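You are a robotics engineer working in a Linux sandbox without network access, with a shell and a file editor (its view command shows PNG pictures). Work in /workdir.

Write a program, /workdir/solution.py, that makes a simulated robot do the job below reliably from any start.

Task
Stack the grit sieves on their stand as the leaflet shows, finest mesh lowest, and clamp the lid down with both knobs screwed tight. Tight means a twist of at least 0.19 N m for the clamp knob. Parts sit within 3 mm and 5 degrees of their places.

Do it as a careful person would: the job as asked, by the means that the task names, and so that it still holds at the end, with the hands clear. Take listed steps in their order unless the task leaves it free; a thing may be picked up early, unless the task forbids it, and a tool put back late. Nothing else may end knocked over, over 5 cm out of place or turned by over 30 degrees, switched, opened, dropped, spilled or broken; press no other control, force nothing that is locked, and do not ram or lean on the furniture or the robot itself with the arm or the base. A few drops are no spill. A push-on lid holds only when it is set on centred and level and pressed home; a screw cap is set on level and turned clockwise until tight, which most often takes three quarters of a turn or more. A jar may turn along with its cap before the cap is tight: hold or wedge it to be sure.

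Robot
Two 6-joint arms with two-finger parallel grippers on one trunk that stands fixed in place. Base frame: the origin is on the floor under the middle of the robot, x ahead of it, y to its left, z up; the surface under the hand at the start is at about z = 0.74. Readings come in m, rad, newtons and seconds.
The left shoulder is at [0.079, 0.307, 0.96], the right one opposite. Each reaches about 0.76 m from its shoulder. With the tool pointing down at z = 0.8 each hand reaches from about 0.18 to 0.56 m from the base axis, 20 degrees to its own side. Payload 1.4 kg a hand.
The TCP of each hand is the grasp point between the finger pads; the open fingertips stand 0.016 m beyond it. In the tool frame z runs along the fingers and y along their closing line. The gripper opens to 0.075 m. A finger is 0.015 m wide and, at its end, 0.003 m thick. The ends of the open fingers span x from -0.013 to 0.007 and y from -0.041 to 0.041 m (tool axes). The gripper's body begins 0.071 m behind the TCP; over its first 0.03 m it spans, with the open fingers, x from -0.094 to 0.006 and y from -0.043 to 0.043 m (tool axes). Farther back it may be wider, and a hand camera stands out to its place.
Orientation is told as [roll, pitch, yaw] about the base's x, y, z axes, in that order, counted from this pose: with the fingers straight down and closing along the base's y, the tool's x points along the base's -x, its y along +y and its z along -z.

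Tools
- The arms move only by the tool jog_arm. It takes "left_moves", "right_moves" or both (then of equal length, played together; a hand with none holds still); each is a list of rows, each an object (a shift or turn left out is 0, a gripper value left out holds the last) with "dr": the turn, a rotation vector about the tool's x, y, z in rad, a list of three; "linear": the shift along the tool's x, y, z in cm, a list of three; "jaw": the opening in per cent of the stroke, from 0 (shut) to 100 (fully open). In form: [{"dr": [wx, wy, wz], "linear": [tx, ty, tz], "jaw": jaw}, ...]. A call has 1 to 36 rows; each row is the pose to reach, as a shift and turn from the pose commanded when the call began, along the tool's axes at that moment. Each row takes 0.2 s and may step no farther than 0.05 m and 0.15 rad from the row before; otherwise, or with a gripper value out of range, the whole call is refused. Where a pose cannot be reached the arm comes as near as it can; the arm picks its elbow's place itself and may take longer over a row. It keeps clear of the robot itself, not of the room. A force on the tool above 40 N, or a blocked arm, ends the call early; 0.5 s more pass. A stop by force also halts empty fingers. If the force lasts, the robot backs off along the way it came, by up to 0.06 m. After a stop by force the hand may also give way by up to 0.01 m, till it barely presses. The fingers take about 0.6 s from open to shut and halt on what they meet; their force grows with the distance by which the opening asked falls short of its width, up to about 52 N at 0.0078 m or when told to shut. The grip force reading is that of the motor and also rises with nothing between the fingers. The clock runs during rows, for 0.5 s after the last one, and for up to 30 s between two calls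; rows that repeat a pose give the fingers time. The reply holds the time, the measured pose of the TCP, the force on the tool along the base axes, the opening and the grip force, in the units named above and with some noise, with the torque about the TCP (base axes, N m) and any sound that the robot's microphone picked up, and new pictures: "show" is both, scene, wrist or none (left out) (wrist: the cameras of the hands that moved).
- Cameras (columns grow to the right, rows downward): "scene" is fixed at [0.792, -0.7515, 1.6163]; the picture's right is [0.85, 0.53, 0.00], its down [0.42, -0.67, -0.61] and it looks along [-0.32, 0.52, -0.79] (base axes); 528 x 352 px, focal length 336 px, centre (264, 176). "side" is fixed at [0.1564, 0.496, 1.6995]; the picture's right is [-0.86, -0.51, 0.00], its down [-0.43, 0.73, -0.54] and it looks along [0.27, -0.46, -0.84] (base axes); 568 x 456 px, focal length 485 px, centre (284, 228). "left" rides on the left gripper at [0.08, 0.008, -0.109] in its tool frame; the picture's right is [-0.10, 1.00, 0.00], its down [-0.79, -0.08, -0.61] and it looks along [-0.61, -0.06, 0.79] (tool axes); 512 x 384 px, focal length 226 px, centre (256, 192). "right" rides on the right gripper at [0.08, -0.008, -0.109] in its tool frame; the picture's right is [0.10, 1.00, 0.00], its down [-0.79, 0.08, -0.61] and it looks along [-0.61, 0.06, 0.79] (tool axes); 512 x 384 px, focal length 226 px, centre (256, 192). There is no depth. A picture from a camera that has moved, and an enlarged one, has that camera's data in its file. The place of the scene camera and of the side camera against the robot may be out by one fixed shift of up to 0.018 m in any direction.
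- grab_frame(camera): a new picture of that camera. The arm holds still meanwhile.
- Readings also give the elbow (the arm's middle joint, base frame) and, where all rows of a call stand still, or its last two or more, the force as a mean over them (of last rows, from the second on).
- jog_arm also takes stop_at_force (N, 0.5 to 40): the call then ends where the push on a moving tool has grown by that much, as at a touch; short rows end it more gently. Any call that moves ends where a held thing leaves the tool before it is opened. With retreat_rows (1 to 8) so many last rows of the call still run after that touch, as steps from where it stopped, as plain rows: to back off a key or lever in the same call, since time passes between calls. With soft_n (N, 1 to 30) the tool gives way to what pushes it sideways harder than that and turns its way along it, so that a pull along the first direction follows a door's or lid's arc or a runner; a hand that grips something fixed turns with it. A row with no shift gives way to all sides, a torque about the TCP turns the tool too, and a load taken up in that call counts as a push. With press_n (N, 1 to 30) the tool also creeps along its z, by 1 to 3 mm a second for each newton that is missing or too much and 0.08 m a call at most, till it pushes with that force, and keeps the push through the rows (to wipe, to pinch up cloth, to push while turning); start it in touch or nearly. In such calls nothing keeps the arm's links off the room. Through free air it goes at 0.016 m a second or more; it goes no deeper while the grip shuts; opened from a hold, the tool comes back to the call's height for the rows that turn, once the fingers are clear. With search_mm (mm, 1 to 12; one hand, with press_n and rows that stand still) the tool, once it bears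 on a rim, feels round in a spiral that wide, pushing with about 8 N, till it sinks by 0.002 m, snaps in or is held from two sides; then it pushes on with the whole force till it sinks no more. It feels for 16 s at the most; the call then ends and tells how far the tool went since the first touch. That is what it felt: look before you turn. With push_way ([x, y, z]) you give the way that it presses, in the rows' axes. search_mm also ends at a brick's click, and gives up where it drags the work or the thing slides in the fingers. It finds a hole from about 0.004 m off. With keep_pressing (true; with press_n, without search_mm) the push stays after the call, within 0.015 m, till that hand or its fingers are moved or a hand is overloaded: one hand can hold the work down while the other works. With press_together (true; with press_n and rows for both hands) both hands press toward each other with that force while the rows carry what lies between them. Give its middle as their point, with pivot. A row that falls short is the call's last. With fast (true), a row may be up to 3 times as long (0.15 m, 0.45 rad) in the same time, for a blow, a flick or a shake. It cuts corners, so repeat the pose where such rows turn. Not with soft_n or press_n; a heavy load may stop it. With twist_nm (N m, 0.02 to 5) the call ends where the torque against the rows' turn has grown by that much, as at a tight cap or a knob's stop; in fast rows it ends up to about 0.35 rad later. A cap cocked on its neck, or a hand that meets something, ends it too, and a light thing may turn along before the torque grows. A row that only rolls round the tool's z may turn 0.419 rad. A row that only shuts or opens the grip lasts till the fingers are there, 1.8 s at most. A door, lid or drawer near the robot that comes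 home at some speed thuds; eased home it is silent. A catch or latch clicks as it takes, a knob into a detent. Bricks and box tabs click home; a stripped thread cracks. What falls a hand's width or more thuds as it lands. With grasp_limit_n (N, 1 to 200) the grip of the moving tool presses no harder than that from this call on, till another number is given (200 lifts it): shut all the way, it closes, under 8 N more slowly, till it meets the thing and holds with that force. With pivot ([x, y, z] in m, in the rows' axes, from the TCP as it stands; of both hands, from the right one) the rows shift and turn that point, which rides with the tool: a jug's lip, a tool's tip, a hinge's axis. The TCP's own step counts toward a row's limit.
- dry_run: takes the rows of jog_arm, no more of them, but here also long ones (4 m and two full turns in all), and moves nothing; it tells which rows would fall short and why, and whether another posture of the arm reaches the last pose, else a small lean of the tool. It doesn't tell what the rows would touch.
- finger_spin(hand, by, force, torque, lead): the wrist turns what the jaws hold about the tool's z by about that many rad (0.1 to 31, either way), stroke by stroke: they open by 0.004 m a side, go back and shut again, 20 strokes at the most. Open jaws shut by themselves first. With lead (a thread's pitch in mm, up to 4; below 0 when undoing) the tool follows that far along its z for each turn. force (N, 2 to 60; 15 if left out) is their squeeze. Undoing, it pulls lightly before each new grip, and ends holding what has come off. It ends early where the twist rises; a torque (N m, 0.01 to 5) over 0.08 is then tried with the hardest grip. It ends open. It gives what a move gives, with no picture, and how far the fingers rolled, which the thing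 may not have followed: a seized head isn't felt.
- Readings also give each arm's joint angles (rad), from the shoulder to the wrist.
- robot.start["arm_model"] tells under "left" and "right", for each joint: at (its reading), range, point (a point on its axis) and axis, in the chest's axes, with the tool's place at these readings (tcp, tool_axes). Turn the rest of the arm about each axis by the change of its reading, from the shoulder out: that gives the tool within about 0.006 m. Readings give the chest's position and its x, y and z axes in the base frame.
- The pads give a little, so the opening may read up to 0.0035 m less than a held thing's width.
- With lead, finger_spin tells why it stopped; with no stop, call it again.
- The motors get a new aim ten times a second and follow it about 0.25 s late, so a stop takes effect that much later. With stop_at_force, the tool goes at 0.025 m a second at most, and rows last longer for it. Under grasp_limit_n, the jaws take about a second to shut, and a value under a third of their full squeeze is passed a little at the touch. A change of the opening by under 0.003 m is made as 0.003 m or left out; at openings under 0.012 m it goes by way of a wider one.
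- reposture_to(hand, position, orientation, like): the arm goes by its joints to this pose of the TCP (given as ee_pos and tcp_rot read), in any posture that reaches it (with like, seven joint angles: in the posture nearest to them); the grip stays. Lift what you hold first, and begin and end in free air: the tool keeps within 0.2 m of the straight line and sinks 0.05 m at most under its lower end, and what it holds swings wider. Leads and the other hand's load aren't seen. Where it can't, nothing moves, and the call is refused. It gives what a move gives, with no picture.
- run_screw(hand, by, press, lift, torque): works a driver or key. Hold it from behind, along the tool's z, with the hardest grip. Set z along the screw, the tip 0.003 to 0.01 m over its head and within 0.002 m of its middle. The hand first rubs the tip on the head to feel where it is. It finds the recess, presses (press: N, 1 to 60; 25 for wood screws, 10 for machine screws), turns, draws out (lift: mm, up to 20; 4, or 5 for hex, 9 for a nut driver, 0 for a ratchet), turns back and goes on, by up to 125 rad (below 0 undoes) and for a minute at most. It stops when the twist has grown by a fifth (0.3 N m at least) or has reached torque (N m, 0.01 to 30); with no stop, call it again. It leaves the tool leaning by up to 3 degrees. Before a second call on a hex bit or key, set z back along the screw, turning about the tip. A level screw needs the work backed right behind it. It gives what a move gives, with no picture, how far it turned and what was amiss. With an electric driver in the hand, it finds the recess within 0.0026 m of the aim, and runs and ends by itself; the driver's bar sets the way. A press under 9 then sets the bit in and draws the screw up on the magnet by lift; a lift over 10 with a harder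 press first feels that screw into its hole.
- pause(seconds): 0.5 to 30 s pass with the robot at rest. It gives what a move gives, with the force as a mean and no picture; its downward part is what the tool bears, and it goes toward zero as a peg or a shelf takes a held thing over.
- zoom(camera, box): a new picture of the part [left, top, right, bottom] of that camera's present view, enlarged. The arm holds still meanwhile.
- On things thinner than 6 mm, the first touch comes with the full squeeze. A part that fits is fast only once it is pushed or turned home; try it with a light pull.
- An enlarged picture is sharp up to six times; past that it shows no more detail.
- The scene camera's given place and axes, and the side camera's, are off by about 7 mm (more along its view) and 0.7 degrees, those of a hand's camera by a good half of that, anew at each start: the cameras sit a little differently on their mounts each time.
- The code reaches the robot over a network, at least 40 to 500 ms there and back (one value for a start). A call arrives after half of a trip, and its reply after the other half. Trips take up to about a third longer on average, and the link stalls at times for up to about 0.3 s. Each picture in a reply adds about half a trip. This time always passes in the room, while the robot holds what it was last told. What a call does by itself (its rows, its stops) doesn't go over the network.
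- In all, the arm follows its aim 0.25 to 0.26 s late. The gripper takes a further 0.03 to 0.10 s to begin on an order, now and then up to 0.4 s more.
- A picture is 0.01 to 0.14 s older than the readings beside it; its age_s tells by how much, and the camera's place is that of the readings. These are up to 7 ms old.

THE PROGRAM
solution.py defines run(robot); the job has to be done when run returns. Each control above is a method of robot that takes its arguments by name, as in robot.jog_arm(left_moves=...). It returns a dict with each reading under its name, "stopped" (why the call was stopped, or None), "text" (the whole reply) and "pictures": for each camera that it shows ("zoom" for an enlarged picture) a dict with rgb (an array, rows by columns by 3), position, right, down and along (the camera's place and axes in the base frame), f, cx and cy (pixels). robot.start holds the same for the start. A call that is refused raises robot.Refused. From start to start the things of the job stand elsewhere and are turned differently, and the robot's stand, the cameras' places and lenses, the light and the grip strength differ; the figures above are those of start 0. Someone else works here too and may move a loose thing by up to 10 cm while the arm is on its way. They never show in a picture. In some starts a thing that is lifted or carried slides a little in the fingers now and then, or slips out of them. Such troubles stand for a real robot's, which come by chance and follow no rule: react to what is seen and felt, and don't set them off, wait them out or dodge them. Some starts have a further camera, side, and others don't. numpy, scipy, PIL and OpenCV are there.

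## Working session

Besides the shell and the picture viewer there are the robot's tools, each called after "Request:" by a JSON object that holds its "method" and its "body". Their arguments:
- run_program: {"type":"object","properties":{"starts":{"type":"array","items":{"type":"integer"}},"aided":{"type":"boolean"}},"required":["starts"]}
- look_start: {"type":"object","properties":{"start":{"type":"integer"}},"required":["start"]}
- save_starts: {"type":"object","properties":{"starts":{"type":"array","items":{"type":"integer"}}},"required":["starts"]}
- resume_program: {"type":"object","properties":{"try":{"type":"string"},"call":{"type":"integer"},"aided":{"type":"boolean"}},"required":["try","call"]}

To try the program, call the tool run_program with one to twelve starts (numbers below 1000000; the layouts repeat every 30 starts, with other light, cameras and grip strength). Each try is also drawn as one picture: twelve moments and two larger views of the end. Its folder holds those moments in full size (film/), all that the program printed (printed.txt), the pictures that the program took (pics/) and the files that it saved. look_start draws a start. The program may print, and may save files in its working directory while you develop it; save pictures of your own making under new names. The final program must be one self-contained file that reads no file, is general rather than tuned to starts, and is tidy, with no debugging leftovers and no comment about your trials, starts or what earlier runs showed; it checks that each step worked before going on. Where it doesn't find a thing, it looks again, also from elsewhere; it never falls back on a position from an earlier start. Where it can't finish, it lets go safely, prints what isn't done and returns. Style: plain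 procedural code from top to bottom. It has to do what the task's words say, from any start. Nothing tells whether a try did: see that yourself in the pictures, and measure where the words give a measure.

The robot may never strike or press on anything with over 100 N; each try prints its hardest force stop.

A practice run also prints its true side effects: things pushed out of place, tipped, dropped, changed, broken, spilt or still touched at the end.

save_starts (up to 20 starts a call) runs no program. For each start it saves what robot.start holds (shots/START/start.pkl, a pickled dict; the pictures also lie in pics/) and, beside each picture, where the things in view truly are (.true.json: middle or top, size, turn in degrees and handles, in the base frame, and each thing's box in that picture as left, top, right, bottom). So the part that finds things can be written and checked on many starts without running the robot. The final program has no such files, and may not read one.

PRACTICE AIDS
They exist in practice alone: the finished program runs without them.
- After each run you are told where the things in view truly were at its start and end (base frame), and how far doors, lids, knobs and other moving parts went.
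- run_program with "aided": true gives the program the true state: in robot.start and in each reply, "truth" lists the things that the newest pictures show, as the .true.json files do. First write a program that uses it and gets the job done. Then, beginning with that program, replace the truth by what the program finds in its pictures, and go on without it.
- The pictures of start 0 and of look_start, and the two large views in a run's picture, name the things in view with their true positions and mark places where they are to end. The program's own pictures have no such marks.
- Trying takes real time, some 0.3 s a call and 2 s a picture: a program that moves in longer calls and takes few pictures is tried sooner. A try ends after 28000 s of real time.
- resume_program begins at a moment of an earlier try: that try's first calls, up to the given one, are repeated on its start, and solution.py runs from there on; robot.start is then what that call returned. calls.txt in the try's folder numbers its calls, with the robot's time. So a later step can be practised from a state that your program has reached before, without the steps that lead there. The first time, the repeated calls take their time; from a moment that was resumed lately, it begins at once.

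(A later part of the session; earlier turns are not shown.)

```bash
cd /workdir/dev; cat src/30_vision.py; cat src/95_run.py; cat src/90_tighten.py
```

```text
# ---------------------------------------------------------------- fitting a shape to a picture

def blocked(shape, points, eye):
    """Which of the points the shape hides from the eye (all in the shape's frame)."""
    ray = eye - points
    ray /= np.linalg.norm(ray, axis=1)[:, None]
    hit = np.zeros(len(points), bool)
    with np.errstate(all='ignore'):
        for solid in shape.solids:
            p = points - solid.at
            a, b, c = (ray[:, :2] ** 2).sum(1), (p[:, :2] * ray[:, :2]).sum(1), (p[:, :2] ** 2).sum(1)
            for (r0, z0), (r1, z1) in zip(solid.profile, np.roll(solid.profile, -1, 0)):
                if z0 == z1:
                    t = (z0 - p[:, 2]) / ray[:, 2]
                    r = np.sqrt(a * t * t + 2 * b * t + c)
                    hit |= (t > 4e-4) & (r > min(r0, r1)) & (r < max(r0, r1))
                elif r0 or r1:
                    k = (r1 - r0) / (z1 - z0)
                    m, n = r0 + k * (p[:, 2] - z0), k * ray[:, 2]
                    qa, qb, qc = a - n * n, b - m * n, c - m * m
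                    root = np.sqrt(qb * qb - qa * qc)
                    for t in ((-qb - root) / qa, (-qb + root) / qa):
                        z = p[:, 2] + t * ray[:, 2]
                        hit |= (t > 4e-4) & (z > min(z0, z1)) & (z < max(z0, z1))
        if shape.box is not None:
            t = (shape.box[:, None] - points) / ray
            hit |= t.max(0).min(1) > np.maximum(t.min(0).max(1), 0) + 4e-4
    return hit


def outline(shape, eye, spacing):
    """Points and directions of the edges of a shape that are seen from the eye; short edges get extra points."""
    points, ways, lines = [], [], list(shape.lines)
    for solid in shape.solids:
        e = eye - solid.at
        for (r, z), (r1, z1) in zip(solid.profile, np.roll(solid.profile, -1, 0)):
            if r > 0:
                ring = circle(r, z, max(24, int(2 * np.pi * r / spacing)))
                points.append(solid.at + ring)
                ways.append(np.cross(UP, ring) / r)
            if r == r1 and z1 > z and 0 < r < np.hypot(*e[:2]):
                for a in np.arctan2(e[1], e[0]) + np.array([-1, 1]) * np.arccos(r / np.hypot(*e[:2])):
                    foot = solid.at + [r * np.cos(a), r * np.sin(a), z]
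                    lines.append((foot, foot + UP * (z1 - z)))
    for a, b in lines:
        length = np.linalg.norm(b - a)
        count = max(2, int(min(length, np.sqrt(0.03 * length)) / spacing))
        points.append(a + np.outer((np.arange(count) + 0.5) / count, b - a))
        ways.append(np.tile((b - a) / length, (count, 1)))
    points, ways = np.vstack(points), np.vstack(ways)
    seen = ~blocked(shape, points, eye)
    return points[seen], ways[seen]


def pixels(view, points):
    """Picture coordinates of points given in the camera's frame."""
    return points[..., :2] / np.maximum(points[..., 2:], 1e-3) * view.f + view.centre


def sample(image, uv):
    uv = uv.astype(np.float32)
    return cv2.remap(image, uv[..., 0], uv[..., 1], cv2.INTER_LINEAR, borderMode=cv2.BORDER_CONSTANT)


def gradients(rgb):
    """Colour gradients against the local brightness."""
    smooth = cv2.GaussianBlur(rgb, (0, 0), 0.7)
    level = cv2.GaussianBlur(smooth, (0, 0), 8) + 25
    return [cv2.Scharr(smooth, cv2.CV_32F, i, 1 - i) / 32 / level for i in (1, 0)]


def edge_field(gx, gy, grain):
    """Thin edges as vectors of twice their angle, so that dark-to-light equals light-to-dark."""
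    xx, yy, xy = (gx * gx).sum(2), (gy * gy).sum(2), (gx * gy).sum(2)
    size, angle = xx + yy, 0.5 * np.arctan2(2 * xy, xx - yy)
    grid = np.dstack(np.meshgrid(np.arange(gx.shape[1]), np.arange(gx.shape[0])))
    step = np.dstack([np.cos(angle), np.sin(angle)])
    crest = (size >= sample(size, grid + step)) & (size >= sample(size, grid - step))
    return (np.dstack([xx - yy, 2 * xy]) * (crest / (size + (5 * grain) ** 2))[..., None]).astype(np.float32)


def make_view(picture):
    rgb = np.asarray(picture['rgb'], np.float32)
    gx, gy = gradients(rgb)
    grain = float(np.clip(np.sqrt(np.percentile((gx * gx + gy * gy).sum(2), 35)), 0.003, 0.02))
    return Record(rgb=rgb, f=picture['f'], centre=np.array([picture['cx'], picture['cy']]) - 0.5, gx=gx, gy=gy, grain=grain,
                  field=edge_field(gx, gy, grain), free=np.pad(np.ones(np.array(rgb.shape[:2]) - 4, np.float32), 2))


def hide_gripper(view, tool, opening):
    """Mark the gripper's own pixels as not free; `tool` is its pose in the camera's frame."""
    tip = [(x, y, 16) for x in (-8, 5) for y in (0, 2.6)]
    waist = [(x, y, -12) for x in (-30, 5.2) for y in (0, 7.2)]
    root = [(x, y, -58) for x in (-70, 5.2) for y in (0, 27)]
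    rail = [(x, y, z) for x in (-94, 8) for y in (-46, 46) for z in (-55, -100)]
    pieces = [(np.array(piece) / 1000 + [0, opening / 2, 0]) * [1, s, 1] for piece in (tip + waist, waist + root) for s in (-1, 1)]
    pad = 0.0015 * np.vstack([np.eye(3), -np.eye(3)])
    for piece in pieces + [np.array(rail) / 1000]:
        uv = pixels(view, carry(tool, (piece[:, None] + pad).reshape(-1, 3)))
        cv2.fillConvexPoly(view.free, cv2.convexHull(np.round(uv).astype(np.int32)), 0)


def in_sight(view, points, covers):
    """Which points of the camera's frame are in the picture and not behind the gripper or a (shape, pose) of `covers`."""
    keep = (points[:, 2] > 0.03) & (sample(view.free, pixels(view, points)[None])[0] > 0.99)
    for shape, T in covers:
        keep &= ~blocked(shape, carry(inv(T), points), inv(T)[:3, 3])
    return keep


def seen_edges(view, shape, T, covers):
    """Visible edge points of a shape at T in the camera's frame, their picture normals, and their share of all."""
    eye = inv(T)[:3, 3]
    points, ways = outline(shape, eye, 4 * np.linalg.norm(eye - shape.middle) / view.f)
    points, ways = carry(T, points), ways @ T[:3, :3].T
    keep = in_sight(view, points, covers)
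    along = pixels(view, points + 1e-4 * ways) - pixels(view, points)
    normals = along[:, ::-1] * [1, -1] / np.maximum(np.linalg.norm(along, axis=1), 1e-9)[:, None]
    return points[keep], normals[keep], keep.mean()


def slopes(view, points, normals, pivot):
    """How many pixels each edge moves across itself for a shift and for a turn about the pivot."""
    slope = np.c_[normals, -(normals * points[:, :2]).sum(1) / points[:, 2]] * view.f / points[:, 2:]
    return np.c_[slope, np.cross(points - pivot, slope)]


def sweep(view, points, normals, steps, pivot, blur):
    """How well the edge points match the picture after each step of shift and turn."""
    pick = np.linspace(0, len(points) - 1, min(len(points), 200)).astype(int)
    nx, ny = normals[pick].T
    points = (points[pick] - pivot) @ expm(-steps[:, 3:]) + (pivot + steps[:, None, :3])
    found = sample(cv2.GaussianBlur(view.field * view.free[..., None], (0, 0), blur) * (2.5 * blur), pixels(view, points))
    return np.clip(found[..., 0] * (nx * nx - ny * ny) + found[..., 1] * 2 * nx * ny, -0.3, 0.9).mean(1)


def crests(view, uv, normals, reach):
    """Offsets and strengths of the picture's edges across each model edge."""
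    steps = np.arange(-reach, reach + 0.1, 0.5)
    line = uv[:, None] + normals[:, None] * steps[None, :, None]
    along = normals[:, None, ::-1] * [1, -1]
    gx, gy = (sum(sample(g, line + k * along) for k in (-1.5, 0, 1.5)) / 3 for g in (view.gx, view.gy))
    nx, ny = normals[:, 0, None, None], normals[:, 1, None, None]
    across, aslant = np.linalg.norm(gx * nx + gy * ny, axis=2), np.linalg.norm(gx * ny - gy * nx, axis=2)
    a, b, c = across[:, :-2], across[:, 1:-1], across[:, 2:]
    around = (np.roll(across, 5, 1) + np.roll(across, -5, 1))[:, 1:-1] / 2
    power = np.maximum(b - 1.5 * aslant[:, 1:-1] - 0.4 * np.minimum(around, b), 0)
    strength = ((b > a) & (b >= c)) * power ** 2 / (power ** 2 + (2.5 * view.grain) ** 2)
    offset = steps[1:-1] + 0.25 * np.clip((a - c) / np.minimum(a - 2 * b + c, -1e-9), -2, 2)
    best = np.argsort(-strength, axis=1)[:, :6]
    return np.take_along_axis(offset, best, 1), np.take_along_axis(strength, best, 1)


def refine(view, shape, T, guess, prior, covers):
    """Pull the shape's edges onto the picture's, from T; `prior` weighs the distance from `guess`."""
    for reach, widths, tries in ((9, (1.2, 0.9, 0.7), 60), (4, (0.8, 0.6, 0.5, 0.5), 1)):
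        points, normals, share = seen_edges(view, shape, T, covers)
        if len(points) < 15:
            return None
        offset, strength = crests(view, pixels(view, points), normals, reach)
        pivot = carry(T, shape.middle)
        J = slopes(view, points, normals, pivot)
        bias = np.r_[pivot - carry(guess, shape.middle), logm(T[:3, :3] @ guess[:3, :3].T)]
        spread = np.linalg.cholesky(inv(J.T @ J / len(J) / 1.3 ** 2 + prior))
        steps = np.random.default_rng(1).normal(size=(tries, 6)) @ spread.T
        steps[0] = 0
        for i, width in enumerate(np.repeat(widths, 3)):
            miss = offset[None] - (steps @ J.T)[..., None]
            vote = strength * np.exp(-0.5 * (miss / width) ** 2)
            score = vote.max(2).mean(1)
            merit = score - 0.004 * (((bias + steps) @ prior) * (bias + steps)).sum(1)
            if i in (3, 6):
                keep = np.argsort(-merit)[:8]
                steps, miss, vote = steps[keep], miss[keep], vote[keep]
            vote *= min(1.0, 60 / len(J)) / width ** 2 / (vote.sum(2, keepdims=True) + 0.15)
            info = (J.T[None] * vote.sum(2)[:, None]) @ J
            pull = (vote * miss).sum(2) @ J - (bias + steps) @ prior
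            steps = steps + np.linalg.solve(info + prior, pull[..., None])[..., 0]
        best = np.argmax(merit)
        T = nudged(T, steps[best], pivot)
    return Record(T=T, score=score[best], merit=merit[best], info=info[best], share=share, f=view.f)


def locate(view, shape, guess, across, along, turn, covers=(), slides=np.zeros((0, 6))):
    """The best fit of a shape near its guessed pose in the camera's frame, or None.

    The guess is good to `across` and `along` the line of sight and to the angle `turn`. Three `slides`, each a shift
    and a turn about the shape's middle, tell in what further ways it may be off.
    """
    points, normals, _ = seen_edges(view, shape, guess, covers)
    if len(points) < 15:
        return None
    middle = carry(guess, shape.middle)
    ray = middle / np.linalg.norm(middle)
    right = np.cross([0, 1, 0], ray) / np.hypot(ray[0], ray[2])
    ways = np.vstack([slides, block_diag([across * right, across * np.cross(ray, right), along * ray], turn * np.eye(3))])
    reach = np.percentile(abs(slopes(view, points, normals, middle) @ ways[:3].T), 90, axis=0) + 0.1
    spacing = max(2, np.cbrt(np.prod(5 * reach + 2) / 12000))
    grid = np.stack(np.meshgrid(*[np.arange(-int(2.5 / s), int(2.5 / s) + 1) * s for s in np.maximum(spacing / reach, 0.1)],
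                                indexing='ij'), -1)
    steps = grid.reshape(-1, 3) @ ways[:3]
    match = sweep(view, points, normals, steps, middle, 0.7 * spacing).reshape(grid.shape[:3])
    tops = np.flatnonzero((match == ndimage.maximum_filter(match, 3)) & (match >= 0.6 * match.max()))
    fits = [refine(view, shape, nudged(guess, steps[i], middle), guess, inv(ways.T @ ways), covers)
            for i in tops[np.argsort(-match.ravel()[tops])[:3]]]
    return max(filter(None, fits), key=lambda fit: fit.merit, default=None)


# ---------------------------------------------------------------- the job

# Each step: the part, its place along the stand, and the height of its foot above the table.
STEPS = [('pan', 0, BASE)] + [step for level, colour in enumerate(('red', 'yellow', 'green', 'blue')) for step in (
    ('frame', 0, 0.042 + 0.028 * level), (colour + ' insert', 0, 0.05 + 0.028 * level))] + [
    ('collar', 0, 0.154), ('lid', 0, 0.19), ('bar', 0, SHOULDER)] + [('knob', x, KNOB_SEAT + THREAD) for x in (-POST, POST)]


def assemble(job):
    """Do the steps in order; returns what could not be done, or None."""
    missing = not job.things and survey(job)
    if missing:
        return 'could not find: ' + ', '.join(missing)
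    for name, x, z in STEPS[len(job.stack):STOP]:
        thing = min((t for t in job.things if t.name == name and not t.seated),
                    key=lambda t: np.linalg.norm((t.T - job.stand.T)[:2, 3]))
        rings = [t for t in job.stack if 'insert' not in t.name]
        if not bring(job, thing, job.stand if name in ('pan', 'bar', 'knob') else rings[-1], x, z):
            return 'could not seat the ' + name
        job.stack.append(thing)
    loose = [knob for knob in job.stack if knob.name == 'knob' and not tighten(job, knob)]
    return f'{len(loose)} of the knobs could not be tightened' if loose else None


def run(robot):
    job = Record(robot=robot, arms=[new_arm(robot.start, 'left', -1.0), new_arm(robot.start, 'right', 1.0)],
                 things=[], stack=[], sightings=[], sides=[])
    job = restored(job)  #dev
    try:
        trouble = assemble(job)
    except (robot.Refused, ArithmeticError, ValueError) as error:
        trace(traceback.format_exc())  #dev
        trouble = f'stopped by an error ({error})'
    checkpoint(job)  #dev
    for arm in job.arms:
        let_go(job, arm)
        park(job, arm)
    to_do = ['seat the ' + name for name, _, _ in STEPS[len(job.stack):]] + ['tighten the knobs']
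    print(f'Not done, {trouble}. Left to do: {", ".join(to_do)}.' if trouble else 'The sieves are stacked and clamped.')


# ---------------------------------------------------------------- tightening the knobs

KNOB_SEAT, THREAD, LEAD = 0.233, 0.0075, 0.00125
# The twist aimed at lies well over the 0.19 N m that count as tight, and under what turns the stand on the table.
TIGHT = 0.32


def best_swing(job, knob):
    """The arm, its hold on the knob, and the two headings between which it turns the knob with the most ease."""
    T, holds, swings = upright(*knob.T[:2, 3], TABLE + KNOB_SEAT), holds_for('knob'), []
    for arm in job.arms:
        for hold, ease in zip(holds, rate(job, arm, knob, T, holds)[0]):
            for count in range(4, 13):
                worst = np.min([np.roll(ease, -k) for k in range(count + 1)], 0)
                swings.append(Record(arm=arm, hold=hold, low=HEADINGS[worst.argmax()], high=HEADINGS[worst.argmax()] + HEADINGS[count],
                                     merit=min(worst.max(), 0.35) + 0.04 * count - 0.7 * np.arccos(-hold[2, 2])))
    return max(swings, key=lambda swing: swing.merit)


def tool_on(swing, place, heading):
    return upright(*place, heading) @ swing.hold


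def heading_in(swing):
    middle = (swing.low + swing.high) / 2
    return middle + yaw_of(upright(0, 0, 0, -middle) @ tool_pose(swing.arm) @ inv(swing.hold))


def swing_to(job, swing, place, end, step, **options):
    """Take the hand round the knob's axis to the heading `end`; returns why it was stopped, if it was."""
    start = heading_in(swing)
    headings = np.r_[np.linspace(start, end, int(abs(end - start) / step) + 2)[1:], end, end]
    return follow(job, swing.arm, tool_on(swing, place, headings), **options)


def twist_of(swing):
    """The torque against a clockwise turn, about the knob's axis."""
    return (swing.arm.torque + np.cross(tool_pose(swing.arm)[:3, :3] @ -PAD, swing.arm.force))[2]


def wind(job, swing, place):
    """Turn the knob clockwise stroke by stroke, in small steps once it bears; returns whether the twist says it is tight."""
    arm, grip = swing.arm, GRIPS['knob']
    bears, idle = False, [0.0]
    turns = 0.0  #dev
    for _ in range(int(9 * 2 * np.pi / (swing.high - swing.low))):
        set_jaw(job, arm, 0)
        if abs(arm.width - grip.width) > 0.004:
            return False
        start, twists = heading_in(swing), [0.0]
        if not bears:
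            stopped = swing_to(job, swing, place, swing.low, 0.1 if place[2] > TABLE + KNOB_SEAT + 0.002 else 0.06, twist_nm=0.25)
            idle.append(twist_of(swing))
            twists.append(TIGHT if stopped else idle[-1] - np.median(idle))
        for _ in range(int((start - swing.low) / 0.035) * bears):
            tool = tool_pose(arm)
            jog(job, arm, [motor_angles(arm, nudged(tool, np.r_[0, 0, 0, -0.035 * UP], carry(tool, PAD)))] * 3)
            twists.append(twist_of(swing) - max(np.median(idle), 0))
            trace('twist', twists[-1], 'F', arm.force, 'at', np.degrees(heading_in(swing) - start))  #dev
            if np.mean(twists[-2:]) > TIGHT and min(twists[-2:]) > 0.85 * TIGHT:
                trace('TIGHT', 'turns', turns, 'idle', np.median(idle), twists[-2:], arm.force)  #dev
                print(f'A knob bears a twist of {twists[-1]:.2f} N m.')
                return True
        bears, turn = twists[-1] > 0.15, (start - heading_in(swing)) / (2 * np.pi)
        turns += turn  #dev
        trace('stroke', turns, 'twist', twists[-1], 'F', arm.force, 'off', 1000 * ((tool_pose(arm) @ inv(swing.hold))[:3, 3] - place))  #dev
        place = np.r_[place[:2], max(place[2] - LEAD * turn, TABLE + KNOB_SEAT)]
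        jog(job, arm, [arm.q] * 3, grip.opening)
        if swing_to(job, swing, place, swing.high, 0.14):
            return False
    return False


def tighten(job, knob):
    """Screw a knob that rests on its stud down onto the bar; returns whether it is felt to be tight and seen to be down."""
    opening = GRIPS['knob'].opening
    for _ in range(3):
        checkpoint(job)  #dev
        swing = best_swing(job, knob)
        arm, middle = swing.arm, (swing.low + swing.high) / 2
        trace('plan', 'tighten', arm.hand, 'stops 0 merit', swing.merit, 'pitch', np.degrees(np.arccos(-swing.hold[2, 2])), 'range', np.degrees(swing.high - swing.low))  #dev
        if swing.merit == -np.inf or not travel(job, arm, tool_on(swing, knob.T[:3, 3] + UP * 0.026, middle), opening):
            return False
        for height in (0.018, 0):
            fit = sight(job, look(job, arm, outline_of(knob, knob.T)), knob, knob.T, 0.003, 0.003, 0.02)
            if not fit:
                return False
            move_spot(job, knob, upright(*fit.world[:3, 3]))
            straight(job, arm, tool_on(swing, knob.T[:3, 3] + UP * height, middle), stop_at_force=12)
        tight = not swing_to(job, swing, knob.T[:3, 3], swing.high, 0.14) and wind(job, swing, knob.T[:3, 3])
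        set_jaw(job, arm, opening)
        back_off(job, arm, 0.026)
        seat = upright(*knob.T[:2, 3], TABLE + KNOB_SEAT)
        fit = sight(job, look(job, arm, outline_of(knob, seat)), knob, seat, 0.003, 0.003, 0.02)
        if fit:
            move_spot(job, knob, upright(*fit.world[:3, 3]))
            if tight and knob.T[2, 3] < seat[2, 3] + 0.003:
                return True
    return False
```

```bash
cd /workdir/dev; cat src/70_survey.py; cat lib.py; cat c5.py; cat devlog.py; ls /workdir; ls /workdir/runs 2>/dev/null | tail -30
```

```text
# ---------------------------------------------------------------- surveying the table

ROUND_PARTS = ['pan', 'collar', 'lid', 'knob', 'knob'] + 4 * ['frame'] + [c + ' insert' for c in ('red', 'yellow', 'green', 'blue')]
LOOKOUTS = ((35, 0.36, 1.04, 18, 0), (15, 0.36, 1.04, 22, -45), (0, 0.45, 1.04, 32, 0), (-20, 0.36, 1.04, 22, 45),
            (-40, 0.36, 1.04, 20, 0), (-25, 0.2, 1.03, 6, 0), (20, 0.2, 1.03, 6, 0))
MORE_LOOKOUTS = ((55, 0.3, 1.04, 12, 0), (25, 0.44, 1.04, 30, 10), (0, 0.3, 1.04, 12, 0), (-25, 0.44, 1.04, 30, -10),
                 (-55, 0.28, 1.04, 12, 0), (-10, 0.3, 1.04, 8, -70), (0, 0.3, 1.04, 8, 70))
HALVES = (0, 0, 272, 204), (240, 0, 512, 204)
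LEANS = [expm([tilt * np.cos(a), tilt * np.sin(a), 0]) for tilt, count in ((0, 1), (0.25, 6), (0.5, 10), (0.75, 12))
         for a in np.arange(count) * 2 * np.pi / count]
YAWS = rot(2, np.radians(np.arange(0, 180, 6)))


def find_eye(job, arm):
    """Measure where the camera sits on the tool from the open fingers in its picture; returns whether that worked."""
    fit = locate(make_view(shoot(job, arm, (156, 125, 356, 275)).picture), OPEN_FINGERS, inv(arm.lens.T), 0.003, 0.008, 0.006)
    trace('eye', arm.hand, fit and fit.score, fit and 1000 * (inv(fit.T) - arm.lens.T)[:3, 3])  #dev
    if fit and fit.score > 0.55:
        arm.eye = inv(fit.T)
    return arm.eye is not arm.lens.T


def build_map(job, shots):
    """Find the things in the survey's pictures and calibrate the arms by them; returns the names that are missing."""
    job.sightings = []
    for shot in shots:
        for name, fit in shot.found:
            add_sighting(job, shot, name, fit)
    gather(job, ROUND_PARTS, 0.06)
    calibrate(job, (60, 30, 15, 8, 4))
    job.things = gather(job, ROUND_PARTS, 0.015)
    calibrate(job)
    for name in ('stand', 'bar', 'leaflet'):
        T = find_flat(map(view_of, shots), name)
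        if T is not None:
            thing = new_spot(name, T)
            for shot in shots:
                fit = locate(view_of(shot), SHAPES[name], inv(camera_of(shot)) @ T, 0.004, 0.004, 0.025)
                if fit and fit.share > 0.35 and fit.score > 0.3:
                    add_sighting(job, shot, name, fit, thing)
            job.things += [thing] if job.sightings and job.sightings[-1].spot is thing else []
    calibrate(job)
    missing = ROUND_PARTS + ['stand', 'bar', 'leaflet']
    for thing in job.things:
        if sum(s.score for s in job.sightings if s.spot is thing) > 0.5:
            missing.remove(thing.name)
    return missing


def survey(job):
    """Look over the table with both hands, again from other places if something is missing; returns what still is."""
    for arm in job.arms:
        go(job, arm, perch(arm, -np.degrees(arm.q[0]), 0.22, 1.03, 12), STROKE)
    shots = []
    for lookouts in (LOOKOUTS, MORE_LOOKOUTS):
        for arm in job.arms:
            for lookout in lookouts:
                if travel(job, arm, perch(arm, *lookout)) and (arm.eye is not arm.lens.T or find_eye(job, arm)):
                    for box in HALVES:
                        shots.append(shoot(job, arm, box))
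                        shots[-1].found = find_round(view_of(shots[-1]), sorted(set(ROUND_PARTS)))
        missing = build_map(job, shots)
        if not missing:
            break
    names = [thing.name for thing in job.things]
    missing = [name for name in missing if name != 'leaflet' and names.count(name) < max(ROUND_PARTS.count(name), 1)]
    if not missing:
        job.stand = job.things[names.index('stand')]
        job.area = cv2.convexHull(np.float32([thing.T[:2, 3] for thing in job.things if thing.name != 'leaflet']))
        job.sides = [block(0.6, y, TABLE + 0.14, 0, (0.4, 0.5)) for y in (job.area[..., 1].min() - 0.64, job.area[..., 1].max() + 0.64)]
    return missing


def scan(job, view):
    """Bring the map up to date with the loose parts that a wide view shows on the table."""
    camera = camera_of(view)
    unseen = [t for t in job.things if not t.seated and (t.lost or on_table(t.T))]
    names = sorted({thing.name for thing in unseen})
    found = find_round(view, [name for name in names if name != 'bar'])
    T = find_flat([view], 'bar') if 'bar' in names else None
    fit = T is not None and locate(view, SHAPES['bar'], inv(camera) @ T, 0.004, 0.004, 0.04)
    if fit and fit.score > 0.5 and fit.share > 0.6:
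        found.append(('bar', fit))
    found = [(name, fit) for name, fit in found if np.linalg.norm(fit.T[:3, 3]) < view.f / 600]

    def distance(thing, T):
        return np.linalg.norm((T - thing.T)[:2, 3])

    def is_still_at(thing, T, doubt):
        return not thing.lost and distance(thing, T) < doubt and (thing.name != 'bar' or abs(np.sin(yaw_of(inv(thing.T) @ T))) < 0.05)

    def may_be_at(thing, T, doubt):
        footprint = carry(upright(*T[:2, 3], TABLE + 0.004, yaw_of(T)), 0.8 * hull_points(thing.name))
        return ((thing.lost or distance(thing, T) < 0.12) and abs(T[2, 3] - TABLE) < 0.6 * doubt and tilt_of(T) < 0.1
                and all(other is thing or other.lost or distance(other, T) > min(2 * doubt, 0.04) for other in job.things)
                and gap(footprint, 0, blocks_around(job, thing)) > 0)

    for test in (is_still_at, may_be_at):
        for name, fit in found:
            T = camera @ fit.T
            owners = [t for t in unseen if t.name == name and test(t, T, 0.003 + 0.04 * np.linalg.norm(fit.T[:3, 3]))]
            if owners:
                thing = min(owners, key=lambda t: (not t.lost, distance(t, T)))
                unseen = [t for t in unseen if t is not thing]
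                if test is may_be_at:
                    trace('MOVED', name, thing.T[:2, 3], T[:3, 3], 'score', fit.score)  #dev
                    move_spot(job, thing, upright(*T[:2, 3], TABLE, yaw_of(T)))
                add_sighting(job, view, name, Record(**{**vars(fit), 'T': inv(camera) @ facing(thing, T, thing.T[:3, 0])}), thing)
    calibrate(job)


def find_fallen(job, view, thing, places):
    """The fits of a part that may lie on other things or lean on them: near one of the places, or where its like shows."""
    camera, shape, known = camera_of(view), shape_of(thing.name), covers_for(job, view, thing)
    twins = [t.T[:3, 3] for t in job.things if t.name == thing.name and not t.lost]

    def is_new(point):
        return point[2] > TABLE - 0.008 and all(np.hypot(*(point - twin)[:2]) > 0.035 or point[2] > twin[2] + 0.022 for twin in twins)

    places = places + [(camera @ fit.T)[:3, 3] for _, fit in find_round(view, [thing.name] if shape.round else [])]
    places = [near for near in places if is_new(near) and in_sight(view, carry(inv(camera), near[None]), [])[0]
              and np.linalg.norm(near - camera[:3, 3]) < view.f / 700]
    view = Record(**{**vars(view), 'field': view.field.copy()})
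    for other, T in known:
        for u, v in pixels(view, seen_edges(view, other, T, known)[0]):
            cv2.circle(view.field, (round(u), round(v)), 4, 0, -1)
    fits = [locate(view, shape, inv(camera) @ pose(R, near), 0.03, 0.02, 0.15)
            for near in places for R in (LEANS if shape.round else YAWS)]
    return [Record(score=fit.score - 0.15 * (thing.name == 'knob'), T=camera @ fit.T) for fit in fits
            if fit and fit.share > 0.6 and looks_like(view, thing.name, fit) and is_new((camera @ fit.T)[:3, 3])]


def search(job, thing, arm, goal):
    """Look for a lost part: from where the arm is, then from the lookouts nearest to where it was last, or to its goal."""
    last = np.r_[thing.T[:2, 3], TABLE + 0.02]
    places, fallen = [last, goal[:3, 3]] if np.linalg.norm(goal[:2, 3] - last[:2]) < 0.06 else [last], []

    def remoteness(entry):
        camera = perch(*entry) @ entry[0].eye
        return np.linalg.norm(carry(inv(camera), last) - [0, -0.1, 0.33])

    lookouts = sorted([(other, *lookout) for other in job.arms for lookout in LOOKOUTS + MORE_LOOKOUTS], key=remoteness)
    for count, entry in enumerate([None] + lookouts):
        if entry and not travel(job, entry[0], perch(*entry), STROKE):
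            continue
        for view in [view_of(shoot(job, entry[0], box)) for box in HALVES] if entry else [look(job, arm)]:
            scan(job, view)
            if thing.lost:
                fallen += find_fallen(job, view, thing, places if count < 8 else [])
        best = max(fallen, key=lambda fit: fit.score, default=None)
        if thing.lost and best and best.score > max(0.55 - 0.04 * count, 0.38):
            trace('FALLEN', thing.name, best.score, best.T[:3, 3], np.degrees(tilt_of(best.T)))  #dev
            move_spot(job, thing, best.T)
        if not thing.lost:
            return True
    return False
import sys,pickle,glob,os,time
sys.path.insert(0,'/workdir/dev')
for _f in sorted(glob.glob('/workdir/dev/src/*.py')):
    exec(compile(open(_f).read(),_f,'exec'))
from logs import load
from truth import layout
np.set_printoptions(precision=4,suppress=True,linewidth=170)
NAME={'sieve stand':'stand','catch pan':'pan','sieve frame':'frame','filling collar':'collar','sieve lid':'lid','clamp bar':'bar','clamp knob':'knob'}
for c in ('red','yellow','green','blue'): NAME[c+' mesh insert']=c+' insert'
def truth_parts(tr):
    return [(NAME[t['name']],upright(*t['centre'][:2],t['foot_top_z'][0],np.radians(t['yaw']))) for t in tr if t['name'] in NAME]
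def overlay(view,items,k=1,mask=True):
    im=cv2.resize(view.rgb[:,:,::-1].astype(np.uint8),None,fx=k,fy=k,interpolation=cv2.INTER_CUBIC)
    if mask:
        cs,_=cv2.findContours(cv2.resize((view.free<.5).astype(np.uint8),None,fx=k,fy=k),cv2.RETR_LIST,cv2.CHAIN_APPROX_NONE)
        cv2.drawContours(im,cs,-1,(255,0,255),1)
    for shape,T,col,*cov in items:
        uv=pixels(view,seen_edges(view,shape,T,cov[0] if cov else ())[0])
        for a in (uv+.5)*k-.5: cv2.circle(im,tuple(np.round(a*16).astype(int)),10,col,-1,cv2.LINE_AA,4)
    return im
def grid_save(ims,nc,path='/tmp/m.png'):
    ims=list(ims)
    while len(ims)%nc: ims.append(ims[0]*0)
    cv2.imwrite(path,np.vstack([np.hstack(ims[i:i+nc]) for i in range(0,len(ims),nc)]))
def sights(run):
    """yields (record, view, covers) of a run's traced sights"""
    L=load(run);at,S=pickle.load(open(f'/workdir/runs/{run}/sights.pkl','rb'))
    for s in S:
        s=Record(**s)
        def view(s=s):
            v=make_view(L[s.call-at][2]['pictures']['zoom']);hide_gripper(v,inv(s.eye),s.width+.002*bool(s.held));return v
        s.view=view;s.cov=[(SHAPES[k],T) for k,T in s.covers]
        yield s
def raw(run):
    """log (no pixels) and sights of a run; truth(call) gives the newest truth list"""
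    L=pickle.load(open(f'/workdir/runs/{run}/log.pkl','rb'));at,S=pickle.load(open(f'/workdir/runs/{run}/sights.pkl','rb'))
    def truth(call,name,near):
        for c in range(call-at,-1,-1):
            ts=[t for t in L[c][2].get('truth') or [] if NAME.get(t['name'])==name]
            if ts:
                t=min(ts,key=lambda t:np.linalg.norm(np.r_[t['centre'][:2],t['foot_top_z'][0]]-near));return np.r_[t['centre'][:2],t['foot_top_z'][0]],t
    return L,[Record(**s) for s in S],truth
from lib import *
import re
rows=[]
for d in sorted(glob.glob('/workdir/runs/'+sys.argv[1]+'*')):
    if not os.path.exists(d+'/sights.pkl'): continue
    run=d.split('/')[-1];L,S,truth=raw(run);line=''
    for l in open(d+'/trace.txt'):
        w=l.split()
        if len(w)>1 and w[1]=='lean':
            c=int(w[0]);lean=np.array([float(x) for x in re.search(r'\[(.*)\]',l)[1].split()])[:2]
            s=[s for s in S if s.call==c and s.name=='stand'][-1];h=[x for x in S if x.call<=c and x.name==s.held and x.fit][-1]
            try:
                ring=truth(c,s.held,h.fit.world[:3,3])[0];st=truth(c,'stand',ring)[0]
                nxt=[x for x in S if x.call>c][0];after=truth(nxt.call,s.held,ring)[0]
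            except Exception: continue
            ray=(h.fit.world-s.camera)[:2,3];ray/=np.linalg.norm(ray);R=np.array([ray,[-ray[1],ray[0]]])
            true=1000*(st-ring)[:2];rows.append((*R@(lean-true),*R@true,*R@(1000*(st-after)[:2]),ring[2]))
            line+=' (%+.1f %+.1f)'%tuple(R@(lean-true))
    if len(sys.argv)>2: print(run[4:],line)
r=np.array(rows)
for z in (.782,.81,.838,.866,.894,.93):
    x=r[abs(r[:,6]-z)<.01];print(z,len(x),'err mean',x[:,:2].mean(0).round(1),'sd',x[:,:2].std(0).round(1),'true lean',x[:,2:4].mean(0).round(1),x[:,2:4].std(0).round(1),'after',x[:,4:6].mean(0).round(1),x[:,4:6].std(0).round(1))


import pickle, time, traceback, sys
_TR = open('trace.txt', 'w'); _SN = [0]; _T0 = time.time(); _CALLS = [0]; _LAST = {}
def _fmt(x):
    if isinstance(x, (float, np.floating)): return '%.3g' % x if abs(x) < 1 else '%.1f' % x
    if isinstance(x, (np.ndarray, list, tuple)): return '[' + ' '.join(_fmt(v if not isinstance(v, (float, np.floating)) else round(float(v), 3)) for v in x) + ']'
    return str(x)
def trace(*a, level=1):
    print(('%d ' % _CALLS[0]) + '  ' * (level - 1) + ' '.join(_fmt(x) for x in a), file=_TR, flush=True)
SIGHTS = []
def snap(view, thing, T, fit, covers, sds=None, options=None):
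    SIGHTS.append(dict(call=_CALLS[0], no=_SN[0], name=thing.name, T=T, camera=camera_of(view), fit=fit, sds=sds, options=options, hand=view.arm.hand, eye=view.arm.eye, width=view.arm.width,
        held=view.arm.part and view.arm.part.name, covers=[([k for k, v in SHAPES.items() if v is s][0], C) for s, C in covers]))
    im = view.rgb[:, :, ::-1].astype(np.uint8).copy()
    if fit:
        for a in pixels(view, seen_edges(view, shape_of(thing.name), fit.T, covers)[0]):
            cv2.circle(im, tuple(np.round(a * 16).astype(int)), 8, (0, 255, 0), -1, cv2.LINE_AA, 4)
    name = 'v%04d_%d.jpg' % (_CALLS[0], _SN[0]); _SN[0] += 1
    if SNAPS: cv2.imwrite(name, im)
    sd = fit and 1000 * np.sqrt(np.diag(camera_of(view)[:3, :3] @ np.linalg.inv(fit.info + np.diag([1e4] * 3 + [1e3] * 3))[:3, :3] @ camera_of(view)[:3, :3].T))
    trace('see', thing.name, *(('none',) if not fit else ('sc %.2f sh %.2f' % (fit.score, fit.share), 'd', np.round(1000 * (fit.world - T)[:3, 3], 1), 'tilt %.1f' % np.degrees(tilt_of(fit.world)), 'sd', np.round(sd, 1))), name, level=2)
SNAPS = True
LOG = []
def _strip(r):
    r = dict(r)
    r['pictures'] = {k: {a: b for a, b in p.items() if a != 'rgb'} for k, p in r.get('pictures', {}).items()}
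    return r
class Spy:
    def __init__(s, robot):
        s._r = robot; s.start = robot.start; s.Refused = robot.Refused; LOG.append(('start', {}, _strip(robot.start)))
    def __getattr__(s, name):
        def f(**kw):
            _CALLS[0] += 1
            r = getattr(s._r, name)(**kw); LOG.append((name, kw, _strip(r)))
            if r.get('truth'): _LAST['truth'] = r['truth']
            for line in r.get('text', '').split('\n'):
                if 'sound' in line or 'heard' in line: trace('SOUND', line)
            return r
        return f
_run = run
def run(robot):
    try: _run(Spy(robot))
    except Exception: print(traceback.format_exc()[-1200:]); trace(traceback.format_exc())
    finally: trace('real time', time.time() - _T0, 'cpu', time.process_time()); pickle.dump(LOG, open('log.pkl', 'wb')); pickle.dump((globals().get('RESUME_AT', 0), SIGHTS), open('sights.pkl', 'wb'))
def checkpoint(job):
    robot, job.robot = job.robot, None
    pickle.dump(job, open('job%04d.pkl' % _CALLS[0], 'wb')); job.robot = robot
def restored(job):
    if 'RESUME' not in globals(): return job
    import base64, zlib
    old = pickle.loads(zlib.decompress(base64.b64decode(RESUME))); old.robot = job.robot; _CALLS[0] = RESUME_AT
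    return old
if 'RESUME' in globals():
    def new_arm(*a): return None
dev
pics
runs
shots
solution.py
start0
023_start97
023_start98
023_start99
024_start120
024_start121
024_start131
025_start120
026_start122
026_start123
026_start124
026_start125
026_start126
026_start127
026_start128
026_start129
026_start135
026_start136
026_start138
026_start139
027_start126
028_start20
028_start21
028_start22
028_start23
028_start24
028_start25
028_start26
028_start27
028_start28
028_start29
```

```bash
cd /workdir/dev; export OMP_NUM_THREADS=1; python c5.py 02 v 2>&1 | tail -80; cat d1.py; cat ms.py; cat mz.py
```

```text
Traceback (most recent call last):
  File "/workdir/dev/c5.py", line 11, in <module>
    s=[s for s in S if s.call==c and s.name=='stand'][-1];h=[x for x in S if x.call<=c and x.name==s.held and x.fit][-1]
      ~~~~~~~~~~~~~~~~~~~~~~~~~~~~~~~~~~~~~~~~~~~~~~~^^^^
IndexError: list index out of range
from lib import *
"""stack offsets from the stand (truth) at each plan"""
for d in sorted(glob.glob(f'/workdir/runs/{sys.argv[1]}*')):
    run=d.split('/')[-1]
    if not os.path.exists(d+'/log.pkl'): continue
    L=pickle.load(open(d+'/log.pkl','rb'));at=pickle.load(open(d+'/sights.pkl','rb'))[0]
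    plans={int(l.split()[0])-at:l.split()[2][:3] for l in open(d+'/trace.txt') if l.split()[1:2]==['plan']};plans[len(L)-1]='end'
    st=None;now={};line=run[9:];prev=None
    for c,(n,kw,r) in enumerate(L):
        for t in r.get('truth') or []:
            if 'stand' in t['name']: st=np.array(t['centre'][:2])
        for t in r.get('truth') or []:
            if NAME.get(t['name']) in('pan','frame','collar','lid') and st is not None and np.linalg.norm(st-t['centre'][:2])<.008:
                for z in (.756,.782,.81,.838,.866,.894,.93):
                    if abs(t['foot_top_z'][0]-z)<.0015: now[z]=np.array(t['centre'][:2])
        if c in plans and now:
            o=np.round(1000*(now[max(now)]-st)).astype(int);line+=f' {o[0]},{o[1]} {plans[c]}'
    print(line,'|',*['%d,%d'%tuple(np.round(1000*(now[z]-st))) for z in sorted(now)])
import sys,glob,cv2,numpy as np
"""python ms.py cols scale run:no,no,.. ... : montage of traced views by their serial numbers"""
nc,k=int(sys.argv[1]),float(sys.argv[2]);ims=[]
for a in sys.argv[3:]:
    run,nos=a.split(':')
    for no in nos.split(','):
        f,=glob.glob(f'/workdir/runs/{run}/v*_{no}.jpg')
        im=cv2.resize(cv2.imread(f),(int(512*k),int(384*k)),interpolation=cv2.INTER_AREA if k<1 else cv2.INTER_CUBIC);cv2.putText(im,run[4:]+' '+f.split('/')[-1][1:-4],(3,14),0,.5,(0,255,255),1);ims.append(im)
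while len(ims)%nc: ims.append(ims[0]*0)
cv2.imwrite('/tmp/m.png',np.vstack([np.hstack(ims[i:i+nc]) for i in range(0,len(ims),nc)]))
import sys,glob,cv2,numpy as np
"""python mz.py RUN cols scale n,n,.. : montage of a run's n-th zoom pictures"""
fs=sorted(glob.glob(f'/workdir/runs/{sys.argv[1]}/pics/*_zoom.png'),key=lambda f:int(f.split('/')[-1].split('_')[0]))
nc,k=int(sys.argv[2]),float(sys.argv[3]);ims=[]
for n in sys.argv[4].split(','):
    im=cv2.resize(cv2.imread(fs[int(n)-1]),(int(512*k),int(384*k)),interpolation=cv2.INTER_AREA);cv2.putText(im,n,(3,16),0,.6,(0,255,255),2);ims.append(im)
while len(ims)%nc: ims.append(ims[0]*0)
cv2.imwrite('/tmp/m.png',np.vstack([np.hstack(ims[i:i+nc]) for i in range(0,len(ims),nc)]))
```

```bash
cd /workdir/dev; export OMP_NUM_THREADS=1; for r in 021 022 023 024 026; do python c5.py $r v 2>&1 | tail -22; done; for r in 021 022 023; do python d1.py $r | sed 's/ .*|/ |/'; done
```

```text
start31  (+0.2 -0.4) (+0.7 +0.2) (+0.2 -0.4) (-1.2 +0.1) (-0.7 -0.3) (+0.4 +0.2)
start33  (-0.3 +0.0) (+0.1 +0.1) (+0.4 -0.1) (+0.3 -0.4) (+0.1 +0.5) (-0.0 +0.6)
start34  (+1.2 +0.7) (+0.8 -0.5) (+0.5 +0.1) (+0.6 -0.3) (+1.9 +0.1) (+0.1 +0.7)
start36  (+0.4 +0.6) (+0.6 +0.1) (+0.2 +0.7) (-0.4 -0.0) (+0.5 -0.2) (+0.8 +0.2)
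start40  (+0.9 +0.1) (-0.1 +0.8) (+0.2 +0.3) (+0.2 +0.5) (+0.1 +1.0) (+0.9 -0.4)
start42  (+1.4 -0.6) (+1.0 -0.6) (+0.3 -1.1) (+0.1 -0.7) (+0.6 -1.2) (-0.6 -0.4)
start43  (+0.0 -0.5) (-0.4 +0.0) (+0.5 -0.4) (-0.2 +0.6) (-0.8 -0.8) (+0.4 +0.0)
start44  (+0.4 -0.9) (-0.2 -1.0) (-0.5 -0.9) (-1.4 -0.1) (-1.3 -0.0) (-0.6 -0.4)
start45  (+0.5 -0.7) (+0.4 -0.5) (+0.0 +0.2) (+0.1 -0.2) (+0.0 -0.7) (-0.1 -0.5)
start47  (-0.4 +0.2) (-0.9 +0.5) (+0.1 +0.4) (-0.3 +0.9) (+1.8 +2.6) (+0.5 -0.2)
start48  (+0.3 +0.2) (+0.7 +0.6) (-0.5 +0.3) (+0.5 +0.3) (+2.0 +1.0) (-0.3 +0.8)
start49 
0.782 11 err mean [ 0.4 -0.1] sd [0.5 0.5] true lean [-0.6 -0. ] [0.7 0.9] after [-0.2 -0.2] [0.6 0.7]
0.81 11 err mean [ 0.3 -0. ] sd [0.6 0.5] true lean [-0.5 -0.2] [1.2 1.1] after [-0.1  0.5] [0.6 0.6]
0.838 11 err mean [ 0.1 -0.1] sd [0.3 0.5] true lean [-0.4  0.8] [1.  1.1] after [-0.2 -0.2] [0.7 0.4]
0.866 11 err mean [-0.2  0.1] sd [0.6 0.5] true lean [-0.7 -0.3] [0.9 0.8] after [0.1 0.1] [0.7 0.5]
0.894 11 err mean [0.4 0.2] sd [1.1 1. ] true lean [-0.6 -0.4] [1.5 0.6] after [-0.3 -0.2] [1.1 0.7]
0.93 11 err mean [0.1 0.1] sd [0.5 0.5] true lean [-0.9 -0.6] [1.2 1. ] after [0.  0.2] [0.6 0.5]
start61 
start63 
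start66 
start70 
start73 
start79 
Traceback (most recent call last):
  File "/workdir/dev/c5.py", line 22, in <module>
    x=r[abs(r[:,6]-z)<.01];print(z,len(x),'err mean',x[:,:2].mean(0).round(1),'sd',x[:,:2].std(0).round(1),'true lean',x[:,2:4].mean(0).round(1),x[:,2:4].std(0).round(1),'after',x[:,4:6].mean(0).round(1),x[:,4:6].std(0).round(1))
            ~^^^^^
IndexError: too many indices for array: array is 1-dimensional, but 2 were indexed
start101 
start105  (+0.5 +0.1)
start106  (+0.7 -0.3) (-0.2 -0.1)
start108  (+0.3 +0.5)
start109  (+1.6 +0.5) (+0.9 +0.0) (+0.2 -0.5)
start90 
start91 
start92  (-0.5 +0.3)
start95 
start97 
start98  (-0.2 +0.5)
start99  (+0.7 +0.1) (-1.0 -0.0) (+0.0 +0.2) (-0.1 +0.8) (-0.1 -0.1) (+0.3 +0.1)
0.782 7 err mean [0.4 0.2] sd [0.7 0.3] true lean [-0.5 -0.2] [0.9 1.3] after [-0.3  0.1] [0.8 0.6]
0.81 3 err mean [-0.1 -0. ] sd [0.8 0.1] true lean [-1.1 -0.5] [0.8 0.6] after [0.1 0.3] [0.2 0.4]
0.838 2 err mean [ 0.1 -0.1] sd [0.1 0.3] true lean [-0.5  0.4] [0.9 0.6] after [0.2 0.5] [0.2 0.5]
0.866 1 err mean [-0.1  0.8] sd [0. 0.] true lean [ 0.5 -0.8] [0. 0.] after [ 0.5 -0.8] [0. 0.]
0.894 1 err mean [-0.1 -0.1] sd [0. 0.] true lean [0.8 0.6] [0. 0.] after [0. 0.] [0. 0.]
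0.93 1 err mean [0.3 0.1] sd [0. 0.] true lean [-2.9 -1.3] [0. 0.] after [ 1.4 -0.1] [0. 0.]
start120  (-0.4 +0.3) (-0.5 -0.1)
start121  (+0.4 +0.0) (-0.3 +0.1) (+0.2 -0.1) (-0.1 -0.2) (-0.2 +0.2) (+0.2 +0.7)
start131  (+0.1 -0.5)
0.782 3 err mean [ 0.  -0.1] sd [0.3 0.3] true lean [-0.9  0.1] [0.6 0.4] after [1.1 0. ] [0.9 0.3]
0.81 2 err mean [-0.4  0. ] sd [0.1 0.1] true lean [0.8 0.5] [0.2 0.3] after [0.8 0.5] [0.2 0.3]
0.838 1 err mean [ 0.2 -0.1] sd [0. 0.] true lean [-0.5 -0.9] [0. 0.] after [0. 0.] [0. 0.]
0.866 1 err mean [-0.1 -0.2] sd [0. 0.] true lean [ 0.6 -0.8] [0. 0.] after [1.6 1.2] [0. 0.]
0.894 1 err mean [-0.2  0.2] sd [0. 0.] true lean [ 1.1 -0.9] [0. 0.] after [ 1.1 -0.9] [0. 0.]
0.93 1 err mean [0.2 0.7] sd [0. 0.] true lean [ 0.6 -2.1] [0. 0.] after [0.2 1. ] [0. 0.]
start122  (-0.2 -0.2) (-0.1 +0.0) (-1.2 +0.2) (+0.3 -0.2) (-0.2 +0.1) (-0.4 -0.5)
start123  (+0.4 -0.4) (+0.2 -0.2) (+0.4 +0.1) (+0.9 -0.5) (-1.4 +0.1)
start124  (+1.0 -0.3) (+0.7 +0.4)
start125  (+0.2 -0.3)
start126 
start127  (+1.7 +0.5) (+0.6 -0.3) (+0.7 +0.5) (+4.2 +1.8) (+1.1 +0.3) (+0.5 +0.2)
start128  (+0.4 +0.3)
start129  (+0.8 -0.2) (-0.2 -0.1) (-0.6 -0.5) (-0.7 -0.1) (-0.2 +0.3) (+0.4 +0.6)
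start135  (-0.2 +0.1) (-0.2 +0.9) (-0.5 +0.6) (+1.6 +0.7)
start136 
start138  (-0.0 +0.4) (-0.3 +0.3) (+0.5 -0.2) (+0.3 +0.4) (-1.4 +1.4) (+0.5 -0.2)
start139  (+0.6 -0.4) (-0.1 -0.4) (+0.6 -0.4) (-0.3 -0.1) (-0.5 -0.3) (-0.1 +0.3)
0.782 10 err mean [ 0.5 -0.1] sd [0.6 0.3] true lean [-0.5  0.1] [0.7 1. ] after [-0.5  0.1] [0.8 0.5]
0.81 8 err mean [0.1 0.1] sd [0.4 0.4] true lean [-0.9  0.3] [1.  1.3] after [ 0.2 -0.2] [0.6 0.6]
0.838 7 err mean [-0.  0.] sd [0.7 0.4] true lean [-0.5 -0.4] [1.2 1.4] after [-0.4 -0. ] [0.4 0.3]
0.866 7 err mean [0.9 0.3] sd [1.5 0.7] true lean [-0.9  0.2] [1.  0.8] after [-0.7 -0.2] [1.1 0.9]
0.894 6 err mean [-0.4  0.3] sd [0.9 0.5] true lean [-1.2 -0.7] [1.3 1.7] after [ 0.  -0.7] [1.  0.7]
0.93 5 err mean [0.2 0.1] sd [0.3 0.4] true lean [-1.  -1.3] [0.7 0.8] after [-0.2  0.2] [0.3 0.7]
31 | 0,0 0,0 1,0 0,0 -1,1 -1,0 0,0
33 | 0,1 0,0 0,-1 1,0 0,0 0,0 0,0
34 | 1,0 1,-1 1,-1 1,0 1,1 1,0 0,0
36 | 1,-1 1,-1 0,-1 1,-1 0,0 0,0 1,0
40 | 0,1 0,0 0,1 0,1 1,0 1,-1 0,-1
42 | 1,-1 2,-1 2,-1 1,0 1,0 0,0 -1,0
43 | 0,0 0,0 0,0 0,0 0,0 0,0 0,-1
44 | 0,0 0,1 0,2 0,1 -1,0 -1,-1 0,-1
45 | 0,0 1,0 1,1 0,0 -1,1 -2,1 -3,0
47 | 0,1 0,1 1,0 0,0 1,1 0,1 0,1
48 | 1,0 1,0 1,0 0,0 1,0 1,0 0,0
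49 |
61 |
63 |
66 |
70 |
73 |
79 | 1,1
101 |
105 | 0,0 1,0 -1,-7
106 | 1,-1 0,-1 -1,0 0,0
108 | 0,1 -1,1 1,3
109 | 1,0 1,0 1,0 1,-1
90 |
91 |
92 | -1,0 0,0 0,-3
95 |
97 |
98 | 0,0 0,1 2,2
99 | 0,1 0,0 0,0 -1,0 -1,-1 -1,-2 -1,0
```

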